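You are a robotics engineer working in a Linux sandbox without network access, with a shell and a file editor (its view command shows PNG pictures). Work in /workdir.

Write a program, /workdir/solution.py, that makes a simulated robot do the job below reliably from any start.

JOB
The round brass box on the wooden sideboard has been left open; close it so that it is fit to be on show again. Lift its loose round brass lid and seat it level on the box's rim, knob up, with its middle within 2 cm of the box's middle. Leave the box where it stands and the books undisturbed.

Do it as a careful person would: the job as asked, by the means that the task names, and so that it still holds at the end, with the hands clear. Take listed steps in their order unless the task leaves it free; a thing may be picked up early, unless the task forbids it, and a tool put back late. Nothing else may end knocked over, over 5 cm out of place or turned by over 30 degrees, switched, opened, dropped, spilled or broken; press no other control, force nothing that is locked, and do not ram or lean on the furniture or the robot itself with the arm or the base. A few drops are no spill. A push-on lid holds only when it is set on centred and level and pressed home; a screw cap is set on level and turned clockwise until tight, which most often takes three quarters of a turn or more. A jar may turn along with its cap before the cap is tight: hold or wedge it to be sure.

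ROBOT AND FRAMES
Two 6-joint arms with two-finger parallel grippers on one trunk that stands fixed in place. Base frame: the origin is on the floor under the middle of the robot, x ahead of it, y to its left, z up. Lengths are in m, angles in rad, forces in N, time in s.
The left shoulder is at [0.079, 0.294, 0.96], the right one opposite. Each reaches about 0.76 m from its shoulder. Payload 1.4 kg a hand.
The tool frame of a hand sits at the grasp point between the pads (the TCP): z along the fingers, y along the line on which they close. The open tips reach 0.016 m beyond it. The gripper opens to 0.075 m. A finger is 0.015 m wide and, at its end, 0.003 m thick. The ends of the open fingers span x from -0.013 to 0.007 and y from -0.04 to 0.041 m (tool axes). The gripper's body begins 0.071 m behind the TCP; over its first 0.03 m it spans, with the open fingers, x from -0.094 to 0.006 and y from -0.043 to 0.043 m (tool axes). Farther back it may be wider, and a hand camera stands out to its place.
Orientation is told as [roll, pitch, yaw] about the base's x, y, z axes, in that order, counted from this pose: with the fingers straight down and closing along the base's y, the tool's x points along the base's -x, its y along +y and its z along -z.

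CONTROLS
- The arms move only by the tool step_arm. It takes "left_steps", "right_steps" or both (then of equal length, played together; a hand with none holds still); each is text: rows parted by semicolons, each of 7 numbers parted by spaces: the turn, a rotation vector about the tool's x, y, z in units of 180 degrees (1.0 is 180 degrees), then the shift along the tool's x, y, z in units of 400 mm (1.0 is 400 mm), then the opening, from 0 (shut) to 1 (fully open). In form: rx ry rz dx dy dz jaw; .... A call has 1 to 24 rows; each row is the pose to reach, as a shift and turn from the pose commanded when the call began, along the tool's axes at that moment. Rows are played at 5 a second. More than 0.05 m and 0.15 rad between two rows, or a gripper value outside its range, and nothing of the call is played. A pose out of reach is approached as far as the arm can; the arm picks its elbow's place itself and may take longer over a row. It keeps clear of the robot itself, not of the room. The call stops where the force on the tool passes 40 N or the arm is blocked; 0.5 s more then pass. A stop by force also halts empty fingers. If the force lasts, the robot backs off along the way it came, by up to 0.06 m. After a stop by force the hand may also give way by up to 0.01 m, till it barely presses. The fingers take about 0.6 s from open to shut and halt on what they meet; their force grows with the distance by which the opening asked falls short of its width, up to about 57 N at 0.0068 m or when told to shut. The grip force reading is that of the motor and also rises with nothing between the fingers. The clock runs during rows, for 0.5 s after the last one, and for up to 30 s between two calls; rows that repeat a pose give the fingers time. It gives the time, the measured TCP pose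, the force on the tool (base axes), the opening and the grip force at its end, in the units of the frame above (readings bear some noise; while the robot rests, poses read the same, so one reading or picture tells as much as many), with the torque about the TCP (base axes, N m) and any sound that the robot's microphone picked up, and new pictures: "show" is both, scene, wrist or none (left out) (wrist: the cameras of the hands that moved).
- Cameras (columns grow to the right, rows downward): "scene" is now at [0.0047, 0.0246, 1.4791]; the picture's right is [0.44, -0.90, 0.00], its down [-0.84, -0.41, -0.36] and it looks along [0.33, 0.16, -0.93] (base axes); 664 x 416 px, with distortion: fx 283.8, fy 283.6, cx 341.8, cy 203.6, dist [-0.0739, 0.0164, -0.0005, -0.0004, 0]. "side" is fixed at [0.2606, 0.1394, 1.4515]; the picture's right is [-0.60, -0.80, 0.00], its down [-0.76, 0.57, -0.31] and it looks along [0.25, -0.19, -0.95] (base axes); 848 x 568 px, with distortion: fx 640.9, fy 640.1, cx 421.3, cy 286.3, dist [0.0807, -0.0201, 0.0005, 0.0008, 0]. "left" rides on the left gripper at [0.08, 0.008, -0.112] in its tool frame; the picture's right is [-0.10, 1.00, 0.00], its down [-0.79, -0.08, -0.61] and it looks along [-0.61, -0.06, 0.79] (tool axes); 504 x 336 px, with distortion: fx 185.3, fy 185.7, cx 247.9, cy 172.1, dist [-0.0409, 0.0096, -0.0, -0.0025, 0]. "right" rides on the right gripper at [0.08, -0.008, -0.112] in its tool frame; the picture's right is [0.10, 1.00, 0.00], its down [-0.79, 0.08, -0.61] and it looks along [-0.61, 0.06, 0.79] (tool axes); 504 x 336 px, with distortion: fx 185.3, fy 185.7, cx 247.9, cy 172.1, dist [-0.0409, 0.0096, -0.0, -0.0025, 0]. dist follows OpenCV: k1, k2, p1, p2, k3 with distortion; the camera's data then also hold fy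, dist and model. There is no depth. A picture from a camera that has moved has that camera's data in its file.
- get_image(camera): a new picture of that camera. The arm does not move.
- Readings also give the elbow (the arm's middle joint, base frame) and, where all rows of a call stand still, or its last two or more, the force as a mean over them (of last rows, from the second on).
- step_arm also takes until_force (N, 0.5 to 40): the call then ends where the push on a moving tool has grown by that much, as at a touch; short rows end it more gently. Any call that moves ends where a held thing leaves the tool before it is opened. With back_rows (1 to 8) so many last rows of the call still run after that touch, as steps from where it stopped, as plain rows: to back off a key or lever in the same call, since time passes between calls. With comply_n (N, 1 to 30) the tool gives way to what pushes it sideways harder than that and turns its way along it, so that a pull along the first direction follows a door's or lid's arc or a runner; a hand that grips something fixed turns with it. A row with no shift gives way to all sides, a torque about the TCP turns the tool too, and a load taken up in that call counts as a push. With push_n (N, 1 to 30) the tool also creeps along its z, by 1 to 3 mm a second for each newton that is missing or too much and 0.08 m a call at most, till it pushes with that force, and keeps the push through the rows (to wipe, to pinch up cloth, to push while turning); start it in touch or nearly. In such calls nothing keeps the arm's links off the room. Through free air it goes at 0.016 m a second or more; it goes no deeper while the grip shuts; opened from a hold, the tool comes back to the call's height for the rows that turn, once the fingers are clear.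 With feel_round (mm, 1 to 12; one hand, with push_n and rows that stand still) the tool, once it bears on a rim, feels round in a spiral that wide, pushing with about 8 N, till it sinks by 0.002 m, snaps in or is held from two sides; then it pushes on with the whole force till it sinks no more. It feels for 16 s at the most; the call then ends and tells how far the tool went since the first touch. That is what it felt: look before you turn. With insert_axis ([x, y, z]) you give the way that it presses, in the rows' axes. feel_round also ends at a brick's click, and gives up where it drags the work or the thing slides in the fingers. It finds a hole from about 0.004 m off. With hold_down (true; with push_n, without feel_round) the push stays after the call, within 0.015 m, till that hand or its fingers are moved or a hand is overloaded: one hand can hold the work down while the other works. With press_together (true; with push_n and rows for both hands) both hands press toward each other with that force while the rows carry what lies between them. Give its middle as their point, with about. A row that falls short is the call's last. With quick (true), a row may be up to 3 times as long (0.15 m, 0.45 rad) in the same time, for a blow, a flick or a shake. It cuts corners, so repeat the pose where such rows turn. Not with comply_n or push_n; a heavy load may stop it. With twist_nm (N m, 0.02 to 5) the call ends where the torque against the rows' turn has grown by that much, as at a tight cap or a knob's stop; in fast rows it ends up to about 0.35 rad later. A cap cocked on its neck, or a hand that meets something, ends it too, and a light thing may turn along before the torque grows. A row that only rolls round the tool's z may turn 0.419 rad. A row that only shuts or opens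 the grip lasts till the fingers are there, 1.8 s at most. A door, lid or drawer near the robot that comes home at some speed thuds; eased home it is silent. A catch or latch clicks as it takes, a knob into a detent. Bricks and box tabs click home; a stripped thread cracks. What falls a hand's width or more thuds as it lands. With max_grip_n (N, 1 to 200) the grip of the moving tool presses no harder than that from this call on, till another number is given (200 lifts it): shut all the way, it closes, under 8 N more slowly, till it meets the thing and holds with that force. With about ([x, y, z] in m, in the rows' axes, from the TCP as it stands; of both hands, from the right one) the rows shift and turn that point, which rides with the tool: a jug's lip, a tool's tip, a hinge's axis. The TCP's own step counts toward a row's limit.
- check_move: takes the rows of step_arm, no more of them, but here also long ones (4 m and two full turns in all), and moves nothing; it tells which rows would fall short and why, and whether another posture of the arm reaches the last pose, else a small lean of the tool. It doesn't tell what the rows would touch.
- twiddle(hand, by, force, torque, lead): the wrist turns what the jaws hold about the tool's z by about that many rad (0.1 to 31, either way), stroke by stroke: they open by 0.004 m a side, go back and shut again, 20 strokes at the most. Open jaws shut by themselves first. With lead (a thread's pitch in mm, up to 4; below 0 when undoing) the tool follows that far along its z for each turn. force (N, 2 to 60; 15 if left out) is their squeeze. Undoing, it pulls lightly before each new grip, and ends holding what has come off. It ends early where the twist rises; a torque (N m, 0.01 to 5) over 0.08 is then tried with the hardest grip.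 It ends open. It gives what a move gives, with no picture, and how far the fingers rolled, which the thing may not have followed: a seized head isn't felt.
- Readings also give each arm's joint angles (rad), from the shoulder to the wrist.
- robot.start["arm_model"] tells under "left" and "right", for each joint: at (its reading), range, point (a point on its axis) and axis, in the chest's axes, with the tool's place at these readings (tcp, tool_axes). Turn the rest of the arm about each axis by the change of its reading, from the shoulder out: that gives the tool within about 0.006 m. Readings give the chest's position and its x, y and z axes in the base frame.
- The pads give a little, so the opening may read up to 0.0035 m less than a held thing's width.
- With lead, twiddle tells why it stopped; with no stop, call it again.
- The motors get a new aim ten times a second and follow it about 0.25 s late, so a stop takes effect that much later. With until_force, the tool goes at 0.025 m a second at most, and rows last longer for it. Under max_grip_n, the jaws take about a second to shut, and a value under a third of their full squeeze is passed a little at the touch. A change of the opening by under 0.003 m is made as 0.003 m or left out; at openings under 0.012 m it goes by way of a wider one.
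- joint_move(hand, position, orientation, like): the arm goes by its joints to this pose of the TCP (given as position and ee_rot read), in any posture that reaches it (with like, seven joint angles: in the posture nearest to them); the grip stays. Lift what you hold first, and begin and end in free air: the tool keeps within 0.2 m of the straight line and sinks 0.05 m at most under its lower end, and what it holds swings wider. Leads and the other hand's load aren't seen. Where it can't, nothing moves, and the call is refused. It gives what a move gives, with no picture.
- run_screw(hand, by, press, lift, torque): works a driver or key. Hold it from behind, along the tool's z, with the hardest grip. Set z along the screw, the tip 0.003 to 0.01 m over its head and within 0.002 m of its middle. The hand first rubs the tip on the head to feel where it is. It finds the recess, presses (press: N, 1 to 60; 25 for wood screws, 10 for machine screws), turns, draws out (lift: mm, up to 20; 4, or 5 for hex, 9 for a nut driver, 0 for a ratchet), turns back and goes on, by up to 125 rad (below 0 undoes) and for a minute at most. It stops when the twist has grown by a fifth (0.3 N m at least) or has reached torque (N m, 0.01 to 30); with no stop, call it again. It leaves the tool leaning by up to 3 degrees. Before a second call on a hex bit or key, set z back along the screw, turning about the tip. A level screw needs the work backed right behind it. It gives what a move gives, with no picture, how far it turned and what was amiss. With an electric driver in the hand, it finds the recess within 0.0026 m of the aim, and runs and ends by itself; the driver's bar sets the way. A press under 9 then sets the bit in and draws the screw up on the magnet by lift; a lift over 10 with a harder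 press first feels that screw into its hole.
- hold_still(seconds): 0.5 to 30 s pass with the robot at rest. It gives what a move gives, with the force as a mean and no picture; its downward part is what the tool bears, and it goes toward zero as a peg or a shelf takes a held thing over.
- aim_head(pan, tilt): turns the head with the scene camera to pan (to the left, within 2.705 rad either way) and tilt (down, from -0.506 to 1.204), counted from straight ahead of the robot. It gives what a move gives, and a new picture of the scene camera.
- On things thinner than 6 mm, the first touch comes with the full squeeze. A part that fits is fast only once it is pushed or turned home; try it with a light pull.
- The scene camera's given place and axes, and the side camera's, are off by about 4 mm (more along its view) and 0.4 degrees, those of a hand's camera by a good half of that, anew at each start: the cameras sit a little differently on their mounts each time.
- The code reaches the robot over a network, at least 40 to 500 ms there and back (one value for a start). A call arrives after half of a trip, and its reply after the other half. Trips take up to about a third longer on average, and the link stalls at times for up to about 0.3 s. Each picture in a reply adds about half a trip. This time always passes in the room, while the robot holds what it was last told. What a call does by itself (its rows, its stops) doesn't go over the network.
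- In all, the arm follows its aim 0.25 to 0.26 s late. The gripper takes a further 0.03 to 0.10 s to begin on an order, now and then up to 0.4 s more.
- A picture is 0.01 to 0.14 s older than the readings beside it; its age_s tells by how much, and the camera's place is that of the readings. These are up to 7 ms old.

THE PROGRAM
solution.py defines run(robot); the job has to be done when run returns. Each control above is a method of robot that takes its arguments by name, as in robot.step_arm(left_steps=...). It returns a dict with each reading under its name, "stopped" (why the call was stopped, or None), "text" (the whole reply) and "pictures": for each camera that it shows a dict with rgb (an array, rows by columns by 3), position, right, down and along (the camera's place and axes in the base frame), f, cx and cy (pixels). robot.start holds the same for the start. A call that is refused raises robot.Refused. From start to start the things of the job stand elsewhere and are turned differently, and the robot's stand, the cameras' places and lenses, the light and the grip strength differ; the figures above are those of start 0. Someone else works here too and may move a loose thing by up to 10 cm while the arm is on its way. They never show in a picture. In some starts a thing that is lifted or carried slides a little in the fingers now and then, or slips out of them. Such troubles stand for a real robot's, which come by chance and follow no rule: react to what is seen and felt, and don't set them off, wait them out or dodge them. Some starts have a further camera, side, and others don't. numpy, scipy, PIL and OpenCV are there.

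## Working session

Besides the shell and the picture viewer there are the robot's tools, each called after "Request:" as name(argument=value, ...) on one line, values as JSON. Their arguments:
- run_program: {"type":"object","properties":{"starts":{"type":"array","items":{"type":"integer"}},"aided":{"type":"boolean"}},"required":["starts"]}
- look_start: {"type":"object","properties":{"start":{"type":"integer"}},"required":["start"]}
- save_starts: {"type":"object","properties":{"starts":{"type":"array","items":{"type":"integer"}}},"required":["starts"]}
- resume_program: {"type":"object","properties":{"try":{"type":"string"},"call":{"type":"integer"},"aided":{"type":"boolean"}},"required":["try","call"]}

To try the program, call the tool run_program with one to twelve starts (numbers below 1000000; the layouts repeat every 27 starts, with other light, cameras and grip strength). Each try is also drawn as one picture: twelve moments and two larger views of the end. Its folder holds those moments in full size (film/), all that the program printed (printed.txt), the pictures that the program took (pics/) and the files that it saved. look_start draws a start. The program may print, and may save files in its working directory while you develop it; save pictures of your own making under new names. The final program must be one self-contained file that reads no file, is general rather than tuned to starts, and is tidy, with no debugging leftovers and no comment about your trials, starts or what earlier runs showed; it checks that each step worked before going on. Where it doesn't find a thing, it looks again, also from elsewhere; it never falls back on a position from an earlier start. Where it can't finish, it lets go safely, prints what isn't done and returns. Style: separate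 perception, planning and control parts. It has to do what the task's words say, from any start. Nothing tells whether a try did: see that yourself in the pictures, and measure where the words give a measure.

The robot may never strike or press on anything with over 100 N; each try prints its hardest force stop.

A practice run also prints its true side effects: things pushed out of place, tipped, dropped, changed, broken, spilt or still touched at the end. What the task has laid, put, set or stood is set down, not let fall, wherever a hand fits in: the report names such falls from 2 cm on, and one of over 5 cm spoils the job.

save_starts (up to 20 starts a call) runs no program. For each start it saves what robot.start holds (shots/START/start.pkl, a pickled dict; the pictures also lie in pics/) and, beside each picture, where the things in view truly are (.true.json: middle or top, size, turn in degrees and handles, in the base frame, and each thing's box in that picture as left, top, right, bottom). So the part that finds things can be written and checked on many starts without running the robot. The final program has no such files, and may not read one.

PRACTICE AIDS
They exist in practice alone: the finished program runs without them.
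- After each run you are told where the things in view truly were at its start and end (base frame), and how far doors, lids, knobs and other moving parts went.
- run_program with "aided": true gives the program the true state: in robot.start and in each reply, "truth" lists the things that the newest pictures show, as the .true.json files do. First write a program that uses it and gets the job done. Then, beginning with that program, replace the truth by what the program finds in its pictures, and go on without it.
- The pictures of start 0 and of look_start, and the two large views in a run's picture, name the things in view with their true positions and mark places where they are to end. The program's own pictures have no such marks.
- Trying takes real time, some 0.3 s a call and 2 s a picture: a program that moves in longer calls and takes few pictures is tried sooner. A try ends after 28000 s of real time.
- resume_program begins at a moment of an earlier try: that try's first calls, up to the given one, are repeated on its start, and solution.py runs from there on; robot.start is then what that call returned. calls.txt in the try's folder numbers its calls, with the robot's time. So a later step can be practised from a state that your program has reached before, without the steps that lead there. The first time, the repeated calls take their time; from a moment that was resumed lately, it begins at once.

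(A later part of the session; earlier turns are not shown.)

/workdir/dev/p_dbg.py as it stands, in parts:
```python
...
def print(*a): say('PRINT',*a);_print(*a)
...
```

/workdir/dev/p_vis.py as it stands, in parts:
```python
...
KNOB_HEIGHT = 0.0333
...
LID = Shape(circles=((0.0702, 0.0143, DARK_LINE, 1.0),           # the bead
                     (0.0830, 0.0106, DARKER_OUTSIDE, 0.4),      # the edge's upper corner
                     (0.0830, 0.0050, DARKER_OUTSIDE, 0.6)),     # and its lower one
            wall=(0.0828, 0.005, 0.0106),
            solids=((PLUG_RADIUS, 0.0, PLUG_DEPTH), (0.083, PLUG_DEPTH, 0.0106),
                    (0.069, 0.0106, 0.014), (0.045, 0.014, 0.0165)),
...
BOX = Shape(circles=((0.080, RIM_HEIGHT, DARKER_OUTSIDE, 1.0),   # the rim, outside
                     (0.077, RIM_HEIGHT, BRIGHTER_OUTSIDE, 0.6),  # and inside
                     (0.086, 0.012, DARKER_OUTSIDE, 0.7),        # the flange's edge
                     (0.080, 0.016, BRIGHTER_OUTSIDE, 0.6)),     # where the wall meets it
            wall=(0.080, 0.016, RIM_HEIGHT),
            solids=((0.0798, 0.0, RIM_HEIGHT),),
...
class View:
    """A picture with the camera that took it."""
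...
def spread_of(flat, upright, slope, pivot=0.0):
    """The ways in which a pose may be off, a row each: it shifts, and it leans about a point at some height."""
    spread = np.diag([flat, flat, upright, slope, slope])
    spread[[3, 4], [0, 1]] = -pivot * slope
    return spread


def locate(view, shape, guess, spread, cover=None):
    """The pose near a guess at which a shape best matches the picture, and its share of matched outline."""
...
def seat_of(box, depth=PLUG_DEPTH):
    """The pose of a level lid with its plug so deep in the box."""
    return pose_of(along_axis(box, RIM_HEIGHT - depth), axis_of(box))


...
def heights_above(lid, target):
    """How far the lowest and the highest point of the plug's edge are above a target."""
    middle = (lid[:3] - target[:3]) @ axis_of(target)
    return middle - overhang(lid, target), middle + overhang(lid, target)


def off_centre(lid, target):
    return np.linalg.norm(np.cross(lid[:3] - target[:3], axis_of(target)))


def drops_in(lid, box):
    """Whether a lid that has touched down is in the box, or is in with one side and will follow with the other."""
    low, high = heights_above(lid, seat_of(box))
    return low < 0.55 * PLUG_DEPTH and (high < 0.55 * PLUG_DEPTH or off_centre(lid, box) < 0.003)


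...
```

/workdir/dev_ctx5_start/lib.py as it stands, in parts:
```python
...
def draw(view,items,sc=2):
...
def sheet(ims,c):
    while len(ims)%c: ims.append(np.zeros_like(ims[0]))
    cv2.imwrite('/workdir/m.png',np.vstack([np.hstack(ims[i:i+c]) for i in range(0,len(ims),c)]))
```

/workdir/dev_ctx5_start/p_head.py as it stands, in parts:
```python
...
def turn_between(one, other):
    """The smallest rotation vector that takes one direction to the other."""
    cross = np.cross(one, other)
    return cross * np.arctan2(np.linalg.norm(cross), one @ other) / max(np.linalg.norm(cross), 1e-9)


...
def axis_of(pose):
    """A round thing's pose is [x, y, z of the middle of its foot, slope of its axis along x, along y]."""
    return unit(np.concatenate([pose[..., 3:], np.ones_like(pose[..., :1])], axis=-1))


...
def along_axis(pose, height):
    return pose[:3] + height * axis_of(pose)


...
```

```bash
cd /workdir/dev; cat p_plan.py p_ctl.py
```

```text
# ----------------------------------------------------------------------------- planning

CAMERA_IN_TOOL = np.array([0.08, 0.0, -0.112])
CAMERA_RADIUS = 0.022
STRAIGHTEST_ELBOW = 0.52                      # rad of bend; a straighter arm gains little and follows badly
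SPARE_REACH = 0.008
MOST_LACK = 0.030                             # of reach: what a slant and a closer look may still make up
LEANS = np.radians(np.arange(30, 68, 2))      # of the fingers from straight down, away from the shoulder
STEEP_LEANS = np.radians([24, 18, 12, 6, 0])
MOST_LEAN_ON_TABLE = np.radians(58)           # beyond this the hand's camera would meet the sideboard
MOST_SLANT = np.radians(10)                   # of the carried lid, to make up for lean that the hold lacks
SWINGS = np.radians([0, 10, -10, 20, -20, 30, -30, 40, -40, 50, -50, 60, -60])
RELAY_COST = np.radians(13)                   # costs are counted in lean: that of a second pick,
LACK_COST = np.radians(1000)                  # and that of each m of reach that is lacking
CLEARANCE = 0.022                             # under the carried lid
OVERHEAD = BOOKS_HEIGHT + 0.05                # above the sideboard, for an empty hand on its way


class Chain:
    """An arm's kinematics, from the robot's own model of it."""

    def __init__(self, start, side):
        model = start["arm_model"][side]
        chest, origin = np.array(start["chest axes"]).T, np.array(start["chest position"])
        self.used = [index for index, axis in enumerate(model["axis"]) if any(axis)]
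        self.zero = np.array(model["at"])[self.used]
        self.lowest, self.highest = np.array(model["range"])[self.used].T
        self.lowest[2] = STRAIGHTEST_ELBOW
        self.points = np.array(model["point"])[self.used] @ chest.T + origin
        self.axes = unit(np.array(model["axis"])[self.used] @ chest.T)
        self.tool = Frame(chest @ model["tcp"] + origin,
                          Rotation.from_matrix(chest @ np.array(model["tool_axes"]).T).as_matrix())

    def forward(self, joints):
        """The tool's frame, and a point on each joint's axis and its direction."""
        link, points, axes = Frame(np.zeros(3), np.eye(3)), [], []
        for point, axis, angle in zip(self.points, self.axes, joints - self.zero):
            points.append(link.place_of(point))
            axes.append(link.rotation @ axis)
            link = link.turned(axes[-1] * angle, points[-1])
        tool = Frame(link.place_of(self.tool.position), link.rotation @ self.tool.rotation)
        return tool, np.array(points), np.array(axes)

    def inverse(self, frame, joints):
        """The joints that come nearest to a frame, and by how much they miss it."""
        for _ in range(40):
            tool, points, axes = self.forward(joints)
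            miss = np.r_[frame.position - tool.position, 0.3 * turn_of(frame.rotation @ tool.rotation.T)]
            slope = np.vstack([np.cross(axes, tool.position - points).T, 0.3 * axes.T])
            for _ in range(2):
                step = np.linalg.solve(slope.T @ slope + 1e-6 * np.eye(6), slope.T @ miss)
                slope[:, (joints <= self.lowest) & (step < 0) | (joints >= self.highest) & (step > 0)] = 0
            if np.abs(step).max() < 1e-4:
                break
            joints = np.clip(joints + step * min(1, 0.3 / np.abs(step).max()), self.lowest, self.highest)
        return joints, np.linalg.norm(miss)

    def raised(self, joints, rise):
        """The joints after the shoulder alone has raised the tool."""
        tool, points, axes = self.forward(joints)
        return joints + np.eye(6)[1] * rise / np.cross(axes[1], tool.position - points[1])[2]

    def above(self, frame, rise):
        return self.forward(self.raised(self.inverse(frame, self.zero)[0], rise))[0]

    def sinking(self, joints, drop):
        """The tool's frames before and after the shoulder alone has lowered it."""
        return self.forward(joints)[0], self.forward(self.raised(joints, -drop))[0]

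    def outward(self, place):
        return unit((place - self.points[0]) * [1, 1, 0])

    def facing(self, place, lean, swing=0.0):
        """The turn of a hand that leans toward a place, swung aside from the arm's own plane."""
        x, y, _ = self.outward(place)
        return turn((np.arctan2(y, x) + swing) * UP) @ turn([0, -lean, 0]) @ FINGERS_DOWN

    def lack(self, frame, spare=0.0):
        """By how much the arm is too short for a frame; infinite if something other than its length is in the way."""
        joints, miss = self.inverse(frame.shifted(spare * self.outward(frame.position)), self.zero)
        if miss < 2e-4:
            return 0.0
        return miss if joints[2] <= self.lowest[2] else np.inf


@dataclass(frozen=True)
class Scene:
    """Where the things are. Each arm has its own, since each arm's readings are off in their own way."""
    lid: np.ndarray
    box: np.ndarray
    books: np.ndarray

    def shifted(self, shift):
        return Scene(self.lid + shift, self.box + shift, self.books + shift[:2])

    def with_lid(self, lid):
        return replace(self, lid=lid)

    def from_books(self, place):
        return flat_distance(self.books, place).min(initial=1.0)

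    def ground_under(self, lid):
        """The pose of a thing that stands flat on the sideboard there."""
        return self.box if overlaps(lid, self.box) else lid


@dataclass(frozen=True)
class Hold:
    """How a hand stands to the lid while it has the knob."""
    lean: float
    swing: float = 0.0
    lack: float = 0.0

    @property
    def cost(self):
        return self.lean + LACK_COST * self.lack + abs(self.swing) / 5

    @property
    def knob_in_tool(self):
        """Midway across the pads; the farther the hand has to lean, the nearer to their tips."""
        return np.array([-0.003, 0.0, np.interp(np.degrees(self.lean), [44, 54], [0.004, 0.009])])

    def frame(self, chain, lid):
        knob = along_axis(lid, KNOB_HEIGHT)
        rotation = turn(turn_between(UP, axis_of(lid))) @ chain.facing(knob, self.lean, self.swing)
        return Frame(knob - rotation @ self.knob_in_tool, rotation)


@dataclass(frozen=True)
class Move:
    """One carry of the lid by one hand: onto the box, or to a spot on the sideboard."""
    side: str
    take: Hold
    leave: Hold
    spot: np.ndarray = None

    @property
    def cost(self):
        return self.leave.cost + self.take.cost - self.take.lean + 2 * (self.leave.lean - self.take.lean)


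def mouth_of(box):
    """The lid's pose as its plug dips into the box."""
    return seat_of(box, 0.0015)


def camera_height(hand, ground):
    """How far the hand's camera is from touching the sideboard."""
    return hand.position[2] - ground[2] + (hand.rotation @ CAMERA_IN_TOOL) @ axis_of(ground) - CAMERA_RADIUS


def camera_is_clear(frame, scene, ground):
    for hand in (frame, frame.drawn_back(0.03, 0.02)):
        camera, height = hand.place_of(CAMERA_IN_TOOL), camera_height(hand, ground)
        if height < 0.003 or height < BOOKS_HEIGHT and scene.from_books(camera) < CAMERA_RADIUS + 0.02:
            return False
        if height < RIM_HEIGHT + 0.005 and flat_distance(camera, scene.box) < DISC_RADIUS + CAMERA_RADIUS + 0.01:
            return False
    return True


def find_hold(chain, scene, lid, lean, spare=SPARE_REACH):
    """A hold at this lean that is about within reach, swung aside no more than keeps the camera clear."""
    for swing in SWINGS:
        frame = Hold(lean, swing).frame(chain, lid)
        if camera_is_clear(frame, scene, scene.ground_under(lid)):
            lack = chain.lack(frame, spare)
            return Hold(lean, swing, lack) if lack < MOST_LACK else None
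    return None


def find_holds(chain, scene, lid, leans=LEANS):
    return list(filter(None, (find_hold(chain, scene, lid, lean) for lean in leans)))


def cheapest(options):
    return min(filter(None, options), key=lambda option: option.cost, default=None)


def free_spots(scene):
    """Places for the lid, the roomiest first. Whatever lies between things that stand on the sideboard is sideboard."""
    angles = np.linspace(0, 2 * np.pi, 24)
    feet = [pose[:2] + circle_points(radius, 0.0, angles)[:, :2]
            for pose, radius in ((scene.box, DISC_RADIUS), (scene.lid, 0.04))]
    top = cv2.convexHull(np.vstack(feet + [scene.books]).astype(np.float32))
    steps = np.arange(-0.3, 0.3, 0.01)
    spots = []
    for place in scene.lid[:2] + np.stack(np.meshgrid(steps, steps), -1).reshape(-1, 2):
        room = min(cv2.pointPolygonTest(top, tuple(place), True),
                   flat_distance(place, scene.box) - 2 * DISC_RADIUS, scene.from_books(place) - DISC_RADIUS - 0.01)
        if room > 0.012:
            spots.append((room, np.r_[place, scene.ground_under(scene.lid)[2:]]))
    return [spot for _, spot in sorted(spots, key=lambda item: -item[0])]


def relay_move(side, chains, scenes, seater, lean):
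    """A carry to a spot from which the seating arm can take the lid at the lean it needs."""
    chain, scene = chains[side], scenes[side]
    take = cheapest(find_holds(chain, scene, scene.lid) or find_holds(chain, scene, scene.lid, STEEP_LEANS)[:1])
    for spot in free_spots(scene) if take else ():
        for_seater = spot + scenes[seater].box - scene.box
        onward = find_hold(chains[seater], scenes[seater], for_seater, min(lean, MOST_LEAN_ON_TABLE), 2 * SPARE_REACH)
        leave = onward and not onward.lack and find_hold(chain, scene, spot, take.lean)
        if leave and not leave.lack:
            return Move(side, take, leave, spot)
    return None


def plan_move(chains, scenes):
    """The next carry: straight onto the box if one hand can do that well, else first to where the other can."""
    leaves = {side: find_holds(chain, scenes[side], mouth_of(scenes[side].box)) for side, chain in chains.items()}
    able = [side for side in chains if leaves[side]]
    if not able:
        return None
    direct = cheapest(Move(side, take, leave) for side in able
                      for take in find_holds(chains[side], scenes[side], scenes[side].lid)
                      for leave in leaves[side] if 0 <= leave.lean - take.lean < MOST_SLANT)
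    seater = min(able, key=lambda side: cheapest(leaves[side]).cost)
    best = cheapest(leaves[seater])
    if direct and direct.take.lack < SPARE_REACH / 2 and direct.cost < max(best.cost + RELAY_COST, np.radians(51)):
        return direct
    return cheapest(relay_move(side, chains, scenes, seater, best.lean) for side in chains) or direct


def landing_frame(chain, hand, lid, target, ground, swing):
    """The frame in which the lid, as it is held, first touches down on a target: as level as the reach allows."""
    axis = axis_of(target)
    level = hand.turned(turn_between(axis_of(lid), axis), lid[:3]).shifted(target[:3] - lid[:3])
    sideways = turn(swing * UP) @ np.cross(UP, chain.outward(target[:3]))
    level = level.turned(axis * (turn_between(level.rotation[:, 1], sideways) @ axis), target[:3])
    frames = (level.turned(slant * sideways, target[:3]).shifted(PLUG_RADIUS * abs(np.sin(slant)) * axis)
              for slant in sorted(np.linspace(-MOST_SLANT, MOST_SLANT, 41), key=abs))
    frame = min((frame for frame in frames if camera_height(frame, ground) > 0), key=chain.lack, default=None)
    if frame is None or chain.lack(frame) > MOST_LACK:
        raise Setback("the lid cannot be brought there as it is held")
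    return frame


def carry_path(hand, lid, hover, box):
    """Low across the sideboard, but above the rim wherever the lid or the hand's camera is near the box."""
    path = []
    for share in np.linspace(0, 1, 12):
        frame = hand.toward(hover, share)
        pose = carried_along(lid, hand, frame)
        gap = min(flat_distance(pose, box) - DISC_RADIUS,
                  flat_distance(frame.place_of(CAMERA_IN_TOOL), box) - CAMERA_RADIUS) - DISC_RADIUS
        lowest = box[2] + overhang(pose, box) + np.interp(gap, [0.03, 0.08], [RIM_HEIGHT + CLEARANCE, 0.0])
        path.append(frame.shifted(max(lowest - pose[2], 0) * UP))
    return *path, hover


def lookout(chain, pose):
    """A frame from which a hand's camera has all of a thing in view, below the fingertips."""
    place = pose[:3] + 0.02 * UP
    lean = np.radians(np.interp(flat_distance(place, chain.points[0]), [0.35, 0.6], [10, 38]))
    return Frame(place, chain.facing(place, lean)).drawn_back(0.18, 0.0)


def overhead(frame, scene):
    """The same frame, raised if need be to pass above the books."""
    return frame.shifted(max(scene.box[2] + OVERHEAD - frame.position[2], 0) * UP)


# ----------------------------------------------------------------------------- control

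DEAD_BAND = np.array([4, 15, 8, 6.5, 6, 6]) * 1e-3       # rad that a moving joint trails its aim, by friction
GIVE = np.array([0.024, 0.024, 0.024, 0.17, 0.17, 0.17])  # rad that a joint yields to the lid, for each m of lever
READY_OPENING = 0.7
MOST_ROWS = 24
SETTLING_ROWS = 6                                         # after a move the hand goes on swaying for a while


def steps_between(one, other, shift, angle):
    return int(1 + max(np.linalg.norm(other.position - one.position) / shift,
                       np.linalg.norm(turn_of(one.rotation.T @ other.rotation)) / angle))


def row_text(origin, frame, opening):
    """A row of step_arm that leads from the pose last commanded to a frame."""
    to_tool = origin.rotation.T
    row = np.r_[turn_of(to_tool @ frame.rotation) / np.pi, to_tool @ (frame.position - origin.position) / 0.4, opening]
    return " ".join(f"{value:.6f}" for value in row)


class Arm:
    """Moves one hand. The joints are soft and stick, so each is aimed past its goal by as much as it will trail."""

    def __init__(self, robot, side):
        self.robot, self.side = robot, side
        self.chain = Chain(robot.start, side)
        self.opening = 1.0
        self.loaded = False
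        self.parked = False
        self.droop, self.band = np.zeros(6), DEAD_BAND
        self._read(robot.start)
        self._set_aim(self.frame)

    def _read(self, reply):
        turned = Rotation.from_euler("xyz", reply[f"{self.side}_ee_rot"]).as_matrix()
        self.frame = Frame(np.array(reply[f"{self.side}_position"]), turned @ FINGERS_DOWN)
        self.joints = np.array(reply[f"{self.side}_joint angles"])[self.chain.used]
        self.width = reply[f"{self.side}_grip_width"]

    def _set_aim(self, frame):
        self.aim, self.aim_joints = frame, self.chain.inverse(frame, self.joints)[0]

    def _sag(self, joints):
        tool, points, axes = self.chain.forward(joints)
        return self.loaded * GIVE * np.cross(axes, tool.position - points)[:, 2]

    def _in_short_steps(self, aims):
        """Steps that fit into a row each, and that slow the elbow as it straightens."""
        steps = [self.aim_joints]
        for aim in aims:
            elbow_step = np.interp(min(aim[2], steps[-1][2]), [0.5, 1.5], [0.03, 0.15])
            count = max(steps_between(self.chain.forward(steps[-1])[0], self.chain.forward(aim)[0], 0.035, 0.11),
                        int(1 + abs(aim[2] - steps[-1][2]) / elbow_step))
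            steps += list(np.linspace(steps[-1], aim, count + 1)[1:])
        return steps[1:]

    def _play(self, aims):
        """Sends the joints' aims as rows of step_arm."""
        aims = self._in_short_steps(aims)
        for first in range(0, len(aims), MOST_ROWS):
            batch = aims[first:first + MOST_ROWS]
            frames = [self.chain.forward(joints)[0] for joints in batch]
            text = ";".join(row_text(self.aim, frame, self.opening) for frame in frames)
            reply = self.robot.step_arm(**{f"{self.side}_steps": text})
            self._read(reply)
            self.parked = False
            self.aim, self.aim_joints = frames[-1], batch[-1]
            trouble = reply["stopped"] or next((key for key in reply if "out of reach" in key), None)
            if trouble:
                self._read(self.robot.hold_still(seconds=2))
                self._set_aim(self.frame)
                raise Setback(f"{self.side} arm: {trouble}")

    def _follow(self, path, in_free_air=True):
        """Takes the joints along a path, and learns from where they stop how far they trail."""
        start = joints = self.joints
        slack = self.aim_joints - joints - self.droop - self._sag(joints)
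        pull = np.clip(slack / self.band, -1, 1)
        aims = []
        for goal in path:
            pull = np.clip(pull + 3 * (goal - joints) / self.band, -1, 1)
            aims.append(goal + self.droop + self._sag(goal) + pull * self.band)
            joints = goal
        self._play(aims + aims[-1:] * SETTLING_ROWS)
        if in_free_air:
            driven = (np.abs(pull) > 0.99) & ((path[-1] - start) * pull > 0.003)
            short = np.clip(path[-1] - self.joints, -0.012, 0.012) * driven
            self.droop = self.droop + 0.2 * short
            self.band = np.clip(self.band + 0.2 * short * pull, 0.4 * DEAD_BAND, 2 * DEAD_BAND)

    def glide(self, *frames, step=0.012):
        """Straight lines from frame to frame."""
        path, here = [self.joints], self.frame
        for frame in frames:
            count = steps_between(here, frame, step, 0.07)
            for share in np.arange(1, count + 1) / count:
                path.append(self.chain.inverse(here.toward(frame, share), path[-1])[0])
            here = frame
        self._follow(path[1:])

    def nudge(self, frame):
        """Closes a gap of a few mm across the fingers with base and wrist, which stick least."""
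        across = frame.rotation[:, :2].T
        for _ in range(3):
            gap = across @ (frame.position - self.frame.position)
            if np.linalg.norm(gap) < 0.0015:
                break
            tool, points, axes = self.chain.forward(self.joints)
            goal = self.joints.copy()
            goal[[0, 3]] += np.linalg.solve(across @ np.cross(axes, tool.position - points)[[0, 3]].T, gap)
            self._follow([goal])

    def travel(self, frame, scene):
        """Takes the empty hand to a frame, above everything on the sideboard."""
        if self.parked:
            goal = self.chain.inverse(overhead(frame, scene), self.chain.zero)[0]
            count = int(2 + np.abs(goal - self.joints).sum() / 0.12)
            self._follow(list(np.linspace(self.joints, goal, count + 1)[1:]))
        self.glide(overhead(self.frame, scene), overhead(frame, scene), frame, step=0.025)

    def set_down(self, drop):
        """Sinks by the shoulder alone, which keeps the way down exact, until the load rests on something."""
        start, top, depth = self.joints, self.frame.position[2], 0.0
        for deeper in drop + 0.005 * np.arange(8):
            height = self.frame.position[2]
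            depths, depth = np.linspace(depth, deeper, int(2 + abs(deeper - depth) / 0.003))[1:], deeper
            self._follow([self.chain.raised(start, -step) for step in depths], in_free_air=False)
            if height - self.frame.position[2] < 0.0015 and self.frame.position[2] > top - depth + 0.008:
                return
        raise Setback("the lid met nothing to rest on")

    def grip(self):
        self.opening = 0.0
        self._play([self.aim_joints] * 3)
        self.loaded = self.has_knob()

    def has_knob(self):
        return abs(self.width - KNOB_WIDTH) < 0.005

    def release(self):
        """Takes the strain off the joints, so that the hand stays where it is, and opens."""
        self.loaded = False
        slack = self.joints + self.droop
        self._play([slack] * 2)
        self.opening = READY_OPENING
        self._play([slack] * 3)

    def park(self):
        """Stands the hand upright, high and out of the head's view of the sideboard."""
        shoulder = self.chain.points[0]
        place = np.array([shoulder[0] + 0.25, shoulder[1] * 1.15, 0.86])
        frame = Frame(place, self.chain.facing(place, 0.0))
        like = np.insert(self.chain.inverse(frame, self.chain.zero)[0], 2, 0.0)
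        angles = Rotation.from_matrix(frame.rotation @ FINGERS_DOWN).as_euler("xyz")
        reply = self.robot.joint_move(hand=self.side, position=place.tolist(), orientation=angles.tolist(),
                                      like=like.tolist())
        self._read(reply)
        self._set_aim(self.frame if reply["stopped"] else frame)
        self.parked = not reply["stopped"]

    def look(self):
        return View(self.robot.get_image(camera=self.side)["pictures"][self.side])
```

```bash
cd /workdir; cp -r dev dev_ctx6_start; cat dev/lib.py; cat dev/t_held.py; cat dev/t_fit.py; cat dev/sum.py; cat dev/lg.py; ls runs | tail -50
```

```text
import sys,pickle,time,glob
exec(''.join(open(f'/workdir/dev/p_{n}.py').read() for n in('head','vis','plan')))
np.set_printoptions(linewidth=200,suppress=True,precision=1)
def tf(t,h): return np.r_[t['centre'][:2],t['centre'][2]-h,0,0]
def draw(view,items,sc=2):
    im=cv2.resize(view.rgb.astype(np.uint8)[:,:,::-1],None,fx=sc,fy=sc,interpolation=cv2.INTER_CUBIC)
    for shape,pose,cover in items:
        o=Outline(view,shape,pose,cover,96)
        if len(o.points)==0: continue
        e,n,w=o.edges(pose,2);p=o.pixels(pose);m=np.sum((p-e)*n,1)
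        for pp,mm,ww in zip(p,m,w):
            col=(255,0,0) if ww==0 else (0,255,0) if abs(mm)<0.9 else (0,0,255)
            cv2.circle(im,tuple(((pp+.5)*sc-.5).round().astype(int)),1,col,-1)
    return im
def sheet(ims,c):
    while len(ims)%c: ims.append(np.zeros_like(ims[0]))
    cv2.imwrite('/workdir/m.png',np.vstack([np.hstack(ims[i:i+c]) for i in range(0,len(ims),c)]))
from lib import *
rows=[]
for d in sorted(glob.glob('runs/*/shots.pkl')):
    if int(d[5:8]) not in (21,22) and int(d[5:8])<30: continue
    for i,s in enumerate(pickle.load(open(d,'rb'))):
        if 'watch_lid' not in s['tag']: continue
        for n,g,p,x in s['fits'][:1]:
            if p is None: print(d,i,'none');continue
            k=np.linalg.norm(along_axis(p,KNOB_HEIGHT)-along_axis(g,KNOB_HEIGHT))*1e3;a=np.degrees(np.linalg.norm(turn_between(axis_of(p),axis_of(g))))
            rows.append((k,a))
            if k>3 or a>3: print(d[5:-10],i,s['tag'],'knob %.1f turn %.1f'%(k,a))
print(len(rows),np.percentile(rows,[50,90],axis=0))
from lib import *
ims=[]
for a in sys.argv[2:]:
    run,idx=a.split(':');S=pickle.load(open(f'runs/{run}/shots.pkl','rb'))
    for i in map(int,idx.split(',')):
        s=S[i];v=View(s['pic'])
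        items=[(LID if 'lid' in n else BOX,p if p is not None else g,e) for n,g,p,e in s['fits']]
        im=np.ascontiguousarray(cv2.rotate(draw(v,items),cv2.ROTATE_180)[220:,150:860])
        cv2.putText(im,f"{run} {i} {s['tag'][:24]}",(5,20),0,0.6,(0,255,0),2);ims.append(im)
sheet(ims,int(sys.argv[1]))
import sys,re,glob
# one line per try
for d in sorted(glob.glob(f'runs/{sys.argv[1]}_*'),key=lambda s:int(s.split('start')[1])):
    L=open(d+'/log.txt').read().split('\n');o=[]
    for i,l in enumerate(L):
        if l.startswith('PLAN'): p=l
        if l.startswith('LOOK') and 'aim_at' in l and p: o.append(re.sub(r' lid .*','',p)[5:].replace('  ',' '));p=None
        if l.startswith('TOUCH'): o.append(re.sub(' +',' ',l))
        if l.startswith('PRINT'): o.append('<'+l[6:].replace('Setback: ','')[:60]+'>')
    n=sum(l.startswith('LOOK') and 'watch_box' in l for l in L)
    rel=[l for l in L if l.startswith('   REL')]
    print(d[5:],' | '.join(o),'| seatlooks',n,re.sub(' +',' ',rel[-1]) if rel else '')
import sys,re
# lg.py RUN [from to] [m]   compact log
L=open(f'runs/{sys.argv[1]}/log.txt').read().split('\n');a,b=(int(sys.argv[2]),int(sys.argv[3])) if len(sys.argv)>3 else (0,999)
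mv='m' in sys.argv[2:];k=0;out=[]
def r(s): return re.sub(r'\[ ','[',re.sub(r' +',' ',re.sub(r'(\d)\.( |\])',r'\1\2',s)))
for l in L:
    if l.startswith('LOOK'): k=int(l.split()[1])
    if not a<=k<=b: continue
    if l.startswith('LOOK'): p=l.split();out.append(f"#{p[1]} {p[2].replace('look_down_on/','').split('/work')[0]} L{p[-1]}")
    elif l.startswith('   true'):
        m=re.search(r'true lid (\[.*?\]) tilt (\d+).*off (\[.*?\])',l);o=[float(x) for x in m[3].strip('[]').split()]
        out[-1]+=r(f" T{m[3] if abs(o[0])+abs(o[1])<60 else m[1]} t{m[2]}")
    elif l.startswith('   REL'): out[-1]+=r(' '+l)
    elif l.startswith('   '):
        m=re.search(r'(lid|box) (m\S+) \[.*?\] slope (\[.*?\]) from guess (\[.*?\])(?: err (\[.*?\]))?',l)
        out[-1]+=r(f" | {m[1]} {m[2]} s{m[3]} dg{m[4]}"+(f" e{m[5]}" if m[5] and 'inspect' in out[-1] else '')) if m else r(' |'+l)
    elif l.startswith('  '):
        if mv: out.append('   '+r(re.sub(r'droop \[.*?\]','',l).replace('err rad/lat/z','')))
    else: out.append(r(l)[:150])
print('\n'.join(out))
010_start5
010_start6
010_start8
011_start19
012_start2
012_start22
013_start0
013_start19
013_start21
013_start25
014_start11
014_start19
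014_start25
014_start5
014_start6
014_start9
015_start25
016_start25
017_start25
018_start25
019_start25
019_start6
020_start11
020_start25
020_start29
020_start52
020_start6
020_start79
021_start11
021_start19
021_start25
021_start6
022_start33
022_start46
022_start52
022_start79
023_start33
024_start33
025_start33
026_start33
027_start33
028_start33
029_start33
030_start33
031_start106
031_start15
031_start33
031_start4
031_start60
031_start7
```

```bash
cd /workdir; python dev/lg.py 031_start106 30 40 | cut -c1-220
```

```text
#30 watch_lid/watch_box/centre L68.8/0.55 T[14 3 30] t6 | lid m0.63 s[-10.8 -1.7] dg[0.2 -0.1 -0.4] | box m0.84 s[-5.2 -0.1] dg[-5.6 2.3 1 ] REL [13.1 3 30.7] slant [-5.6 -1.5]
#31 watch_lid/watch_box/centre L65.4/0.53 T[3 1 16] t2 | lid m0.72 s[-7.4 -1 ] dg[-0.1 -0 0.5] | box m0.77 s[-5.1 0.1] dg[-4.7 3.4 0.6] REL [2.2 0.6 16.1] slant [-2.4 -1 ]
#32 watch_lid/watch_box/centre L67.3/0.51 T[8 2 22] t4 | lid m0.70 s[-9.2 -1.7] dg[-0.1 0.2 -0.3] | box m0.85 s[-5.1 0.1] dg[-4.8 5.3 0.4] REL [7.1 3 22.6] slant [-4.1 -1.8]
#33 watch_lid/watch_box/centre L65.8/0.56 T[0 -1 3] t2 | lid m0.66 s[-6.8 -0.7] dg[-0.8 -0.3 -0 ] | box m0.84 s[-5 0.2] dg[-7.5 4.8 2.1] REL [-0.4 -0.8 3 ] slant [-1.8 -0.9]
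#34 watch_lid/watch_box/is_seen_to_miss L66.3/0.57 T[0 -1 1] t0 | lid m0.52 s[-10.5 -5.4] dg[-12.8 14.8 20.2] | box m0.45 s[-5 0.1] dg[-9.7 4.3 0.4] REL [-12.3 14.8 21.4] slant [-5.5 -5.5]
TOUCH False [12.9 31.9 18.1]
#35 watch_lid/watch_box/centre L66.3/0.57 T[0 -1 1] t0 | lid m0.61 s[-10.5 -5.4] dg[-0.1 0 -0 ] | box m0.47 s[-5 0.1] dg[-9.6 4.3 0.4] REL [-12.5 14.9 21.4] slant [-5.5 -5.5]
#36 watch_lid/watch_box/centre L70.4/0.54 T[13 -9 7] t5 | lid m0.53 s[-11.1 -5.6] dg[-4.4 -0.7 -8.5] | box m0.49 s[-5 0] dg[-6.9 1.7 0.5] REL [-4.8 5.5 19.3] slant [-6 -5.7]
#37 watch_lid/watch_box/centre L73.2/0.53 T[22 -14 16] t9 | lid m0.42 s[-14.1 2.6] dg[17.9 -15.7 -9.3] | box m0.52 s[-5.2 0 ] dg[-8.3 4.4 0.7] REL [22.6 -15.1 17.9] slant [-8.9 2.6]
#38 watch_lid/watch_box/centre L67.3/0.55 T[8 1 21] t1 | lid m0.64 s[-6.7 -0.3] dg[0.6 0.2 0.5] | box m0.79 s[-5.2 -0 ] dg[-6.7 6.3 2.4] REL [6.3 0.9 22 ] slant [-1.5 -0.2]
#39 watch_lid/watch_box/centre L67.3/0.54 T[7 2 19] t1 | lid m0.63 s[-6.6 -0.6] dg[-0 -0.3 -0.2] | box m0.79 s[-5.1 -0 ] dg[-7.2 6.4 0.3] REL [5.3 2.1 19.8] slant [-1.5 -0.5]
#40 watch_lid/watch_box/is_seen_to_miss L67.3/0.55 T[1 1 0] t0 | lid m0.68 s[-3 0.3] dg[-0.9 -0.4 -2.8] | box m0.80 s[-4.8 0.2] dg[-9.7 5.1 -0.8] REL [0 0.3 -1.8] slant [1.8 0.2]
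TOUCH True [-4.1 0.5 0.3]
```

```bash
cd /workdir; cat > dev/t_held2.py <<'EOF'
from lib import *
rows=[]
def kn(p,g): return np.linalg.norm(along_axis(p,KNOB_HEIGHT)-along_axis(g,KNOB_HEIGHT))*1e3
def an(p,g): return np.degrees(np.linalg.norm(turn_between(axis_of(p),axis_of(g))))
for d in sorted(glob.glob('runs/*/shots.pkl')):
    if int(d[5:8]) not in (21,22) and int(d[5:8])<30: continue
    for i,s in enumerate(pickle.load(open(d,'rb'))):
        if 'watch_lid' not in s['tag'] or not s['fits']: continue
        n,g,p,x=s['fits'][0]
        v=View(s['pic'])
        a=locate(v,LID,g,spread_of(0.004,0.004,0.05,KNOB_HEIGHT))
        b=locate(v,LID,g,spread_of(0.003,0.003,0.12,KNOB_HEIGHT))
        c=locate(v,LID,g,spread_of(0.012,0.012,0.12,KNOB_HEIGHT))
        rows.append((a[1],b[1],c[1]))
        if an(a[0],b[0])>1 or kn(a[0],b[0])>1.5 or kn(a[0],c[0])>2 or a[1]<0.55 or kn(a[0],g)>3:
            print(d[5:-10],i,s['tag'][-18:],*['| m%.2f k%.1f a%.1f'%(m,kn(q,g),an(q,g)) for q,m in(a,b,c)])
print(len(rows),np.percentile(rows,[0,5,50,90],axis=0)*100)
EOF
time python dev/t_held2.py
```

```text
021_start11 12 tch_lid/carry/seat | m0.69 k3.2 a0.2 | m0.70 k2.9 a0.1 | m0.70 k3.1 a0.2
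021_start25 17 tch_lid/carry/seat | m0.48 k3.9 a1.9 | m0.61 k2.2 a0.1 | m0.56 k31.0 a2.8
021_start25 18 /seat/work_a_round | m0.67 k3.9 a2.0 | m0.67 k3.9 a2.0 | m0.61 k20.2 a2.2
021_start6 16 /seat/work_a_round | m0.61 k4.7 a0.6 | m0.61 k4.5 a0.5 | m0.64 k5.0 a0.8
022_start52 7 id/carry/put_aside | m0.73 k3.6 a0.2 | m0.73 k3.6 a0.2 | m0.74 k3.7 a0.2
022_start52 14 tch_lid/carry/seat | m0.54 k0.5 a0.2 | m0.54 k0.6 a0.2 | m0.54 k0.5 a0.2
022_start52 15 tch_lid/carry/seat | m0.63 k4.9 a0.5 | m0.62 k4.9 a0.5 | m0.57 k22.4 a2.1
022_start52 16 /seat/work_a_round | m0.64 k4.8 a0.4 | m0.63 k4.7 a0.4 | m0.60 k17.8 a2.1
031_start106 23 aside/work_a_round | m0.78 k4.6 a8.4 | m0.78 k4.6 a8.4 | m0.80 k4.6 a8.4
031_start106 33 d/watch_box/centre | m0.66 k0.2 a1.0 | m0.66 k0.2 a1.0 | m0.56 k26.4 a4.5
031_start106 34 ox/is_seen_to_miss | m0.52 k4.0 a4.7 | m0.55 k3.6 a4.5 | m0.62 k27.5 a5.4
031_start106 36 d/watch_box/centre | m0.53 k8.3 a4.5 | m0.50 k7.7 a4.5 | m0.60 k17.2 a4.5
031_start106 37 d/watch_box/centre | m0.40 k8.6 a4.2 | m0.38 k7.4 a5.2 | m0.52 k23.6 a6.6
031_start60 20 ox/is_seen_to_miss | m0.48 k6.6 a6.4 | m0.47 k6.7 a6.5 | m0.53 k19.8 a3.1
031_start7 11 tch_lid/carry/seat | m0.76 k3.2 a0.2 | m0.75 k3.2 a0.2 | m0.75 k3.2 a0.2
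96 [[39.8 38.1 51.9]
 [53.5 56.9 57.1]
 [68.2 68.5 68.1]
 [76.7 76.5 76.7]]
real	0m36.068s
user	0m34.928s
sys	0m3.718s
```

```bash
cd /workdir; cat > dev/t_touch.py <<'EOF'
from lib import *
# touch-down looks: refit with the held tracker and the box of the previous look as the prior
ims=[]
def kn(p,g): return np.linalg.norm(along_axis(p,KNOB_HEIGHT)-along_axis(g,KNOB_HEIGHT))*1e3
for d in sorted(glob.glob('runs/*/shots.pkl')):
    if int(d[5:8])<int(sys.argv[1]): continue
    S=pickle.load(open(d,'rb'))
    for i,s in enumerate(S):
        if 'is_seen_to' not in s['tag'] or not s['fits']: continue
        n,g,p,x=s['fits'][0];v=View(s['pic'])
        lid,m=locate(v,LID,g,spread_of(0.004,0.004,0.08,KNOB_HEIGHT))
        prev=S[i-1]['fits'][1][2]
        box,mb=locate(v,BOX,prev,spread_of(0.008,0.002,0.006),lid)
        old=s['fits'][1][2] if len(s['fits'])>1 else None
        t=(np.array(s['lid']['centre'])-s['box']['centre'])*1e3-[0,0,38]
        print(d[5:-10],i,'true',t,s['lid']['tilt'],'| lid m%.2f k%.1f'%(m,kn(lid,g)),'box m%.2f'%mb,(box-prev)[:3]*1e3,'low/high/off',np.array([*heights_above(lid,seat_of(box)),off_centre(lid,box)])*1e3,drops_in(lid,box),'old',None if old is None else np.array([*heights_above(p,seat_of(old)),off_centre(p,old)])*1e3)
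        im=np.ascontiguousarray(cv2.rotate(draw(v,[(LID,lid,None),(BOX,box,lid)]),cv2.ROTATE_180)[220:,150:860])
        cv2.putText(im,f"{d[5:-10]} {i}",(5,20),0,0.6,(0,255,0),2);ims.append(im)
sheet(ims[:9],3)
EOF
python dev/t_touch.py 21
```

```text
031_start106 34 true [ 0. -1.  1.] 0 | lid m0.47 k5.0 box m0.81 [-2.1 -0.4 -1.8] low/high/off [-7.3  0.6  1.4] True old [12.9 31.9 18.1]
031_start106 40 true [1. 1. 0.] 0 | lid m0.66 k2.7 box m0.80 [-2.6 -1.2 -0.7] low/high/off [-4.6  0.4  0.4] True old [-4.1  0.5  0.3]
031_start15 9 true [-2.  0.  1.] 0 | lid m0.58 k0.6 box m0.78 [ 0.7  1.7 -0.6] low/high/off [-0.7 -0.4  1.9] True old [-8.  -7.8  5.1]
031_start33 17 true [-3.  1.  7.] 5 | lid m0.62 k0.3 box m0.79 [ 0.1 -0.9 -0.7] low/high/off [ 0.6 13.7  2.1] True old [ 0.6 13.9  2.2]
031_start4 10 true [2. 1. 0.] 0 | lid m0.69 k0.2 box m0.60 [-3.9 -2.2 -1.5] low/high/off [-1.8 -1.3  2.8] True old [-7.9 -5.6  4.9]
031_start60 20 true [-5.  0.  7.] 5 | lid m0.47 k6.8 box m0.73 [-0.5 -0.6 -1.1] low/high/off [-1.3  1.1  3.9] True old [-0.8  1.7  4.1]
031_start7 14 true [ 1. -1.  0.] 0 | lid m0.78 k0.6 box m0.77 [-0.5  0.3 -0.4] low/high/off [-0.4  0.4  1.2] True old [-0.4  1.3  1.1]
```

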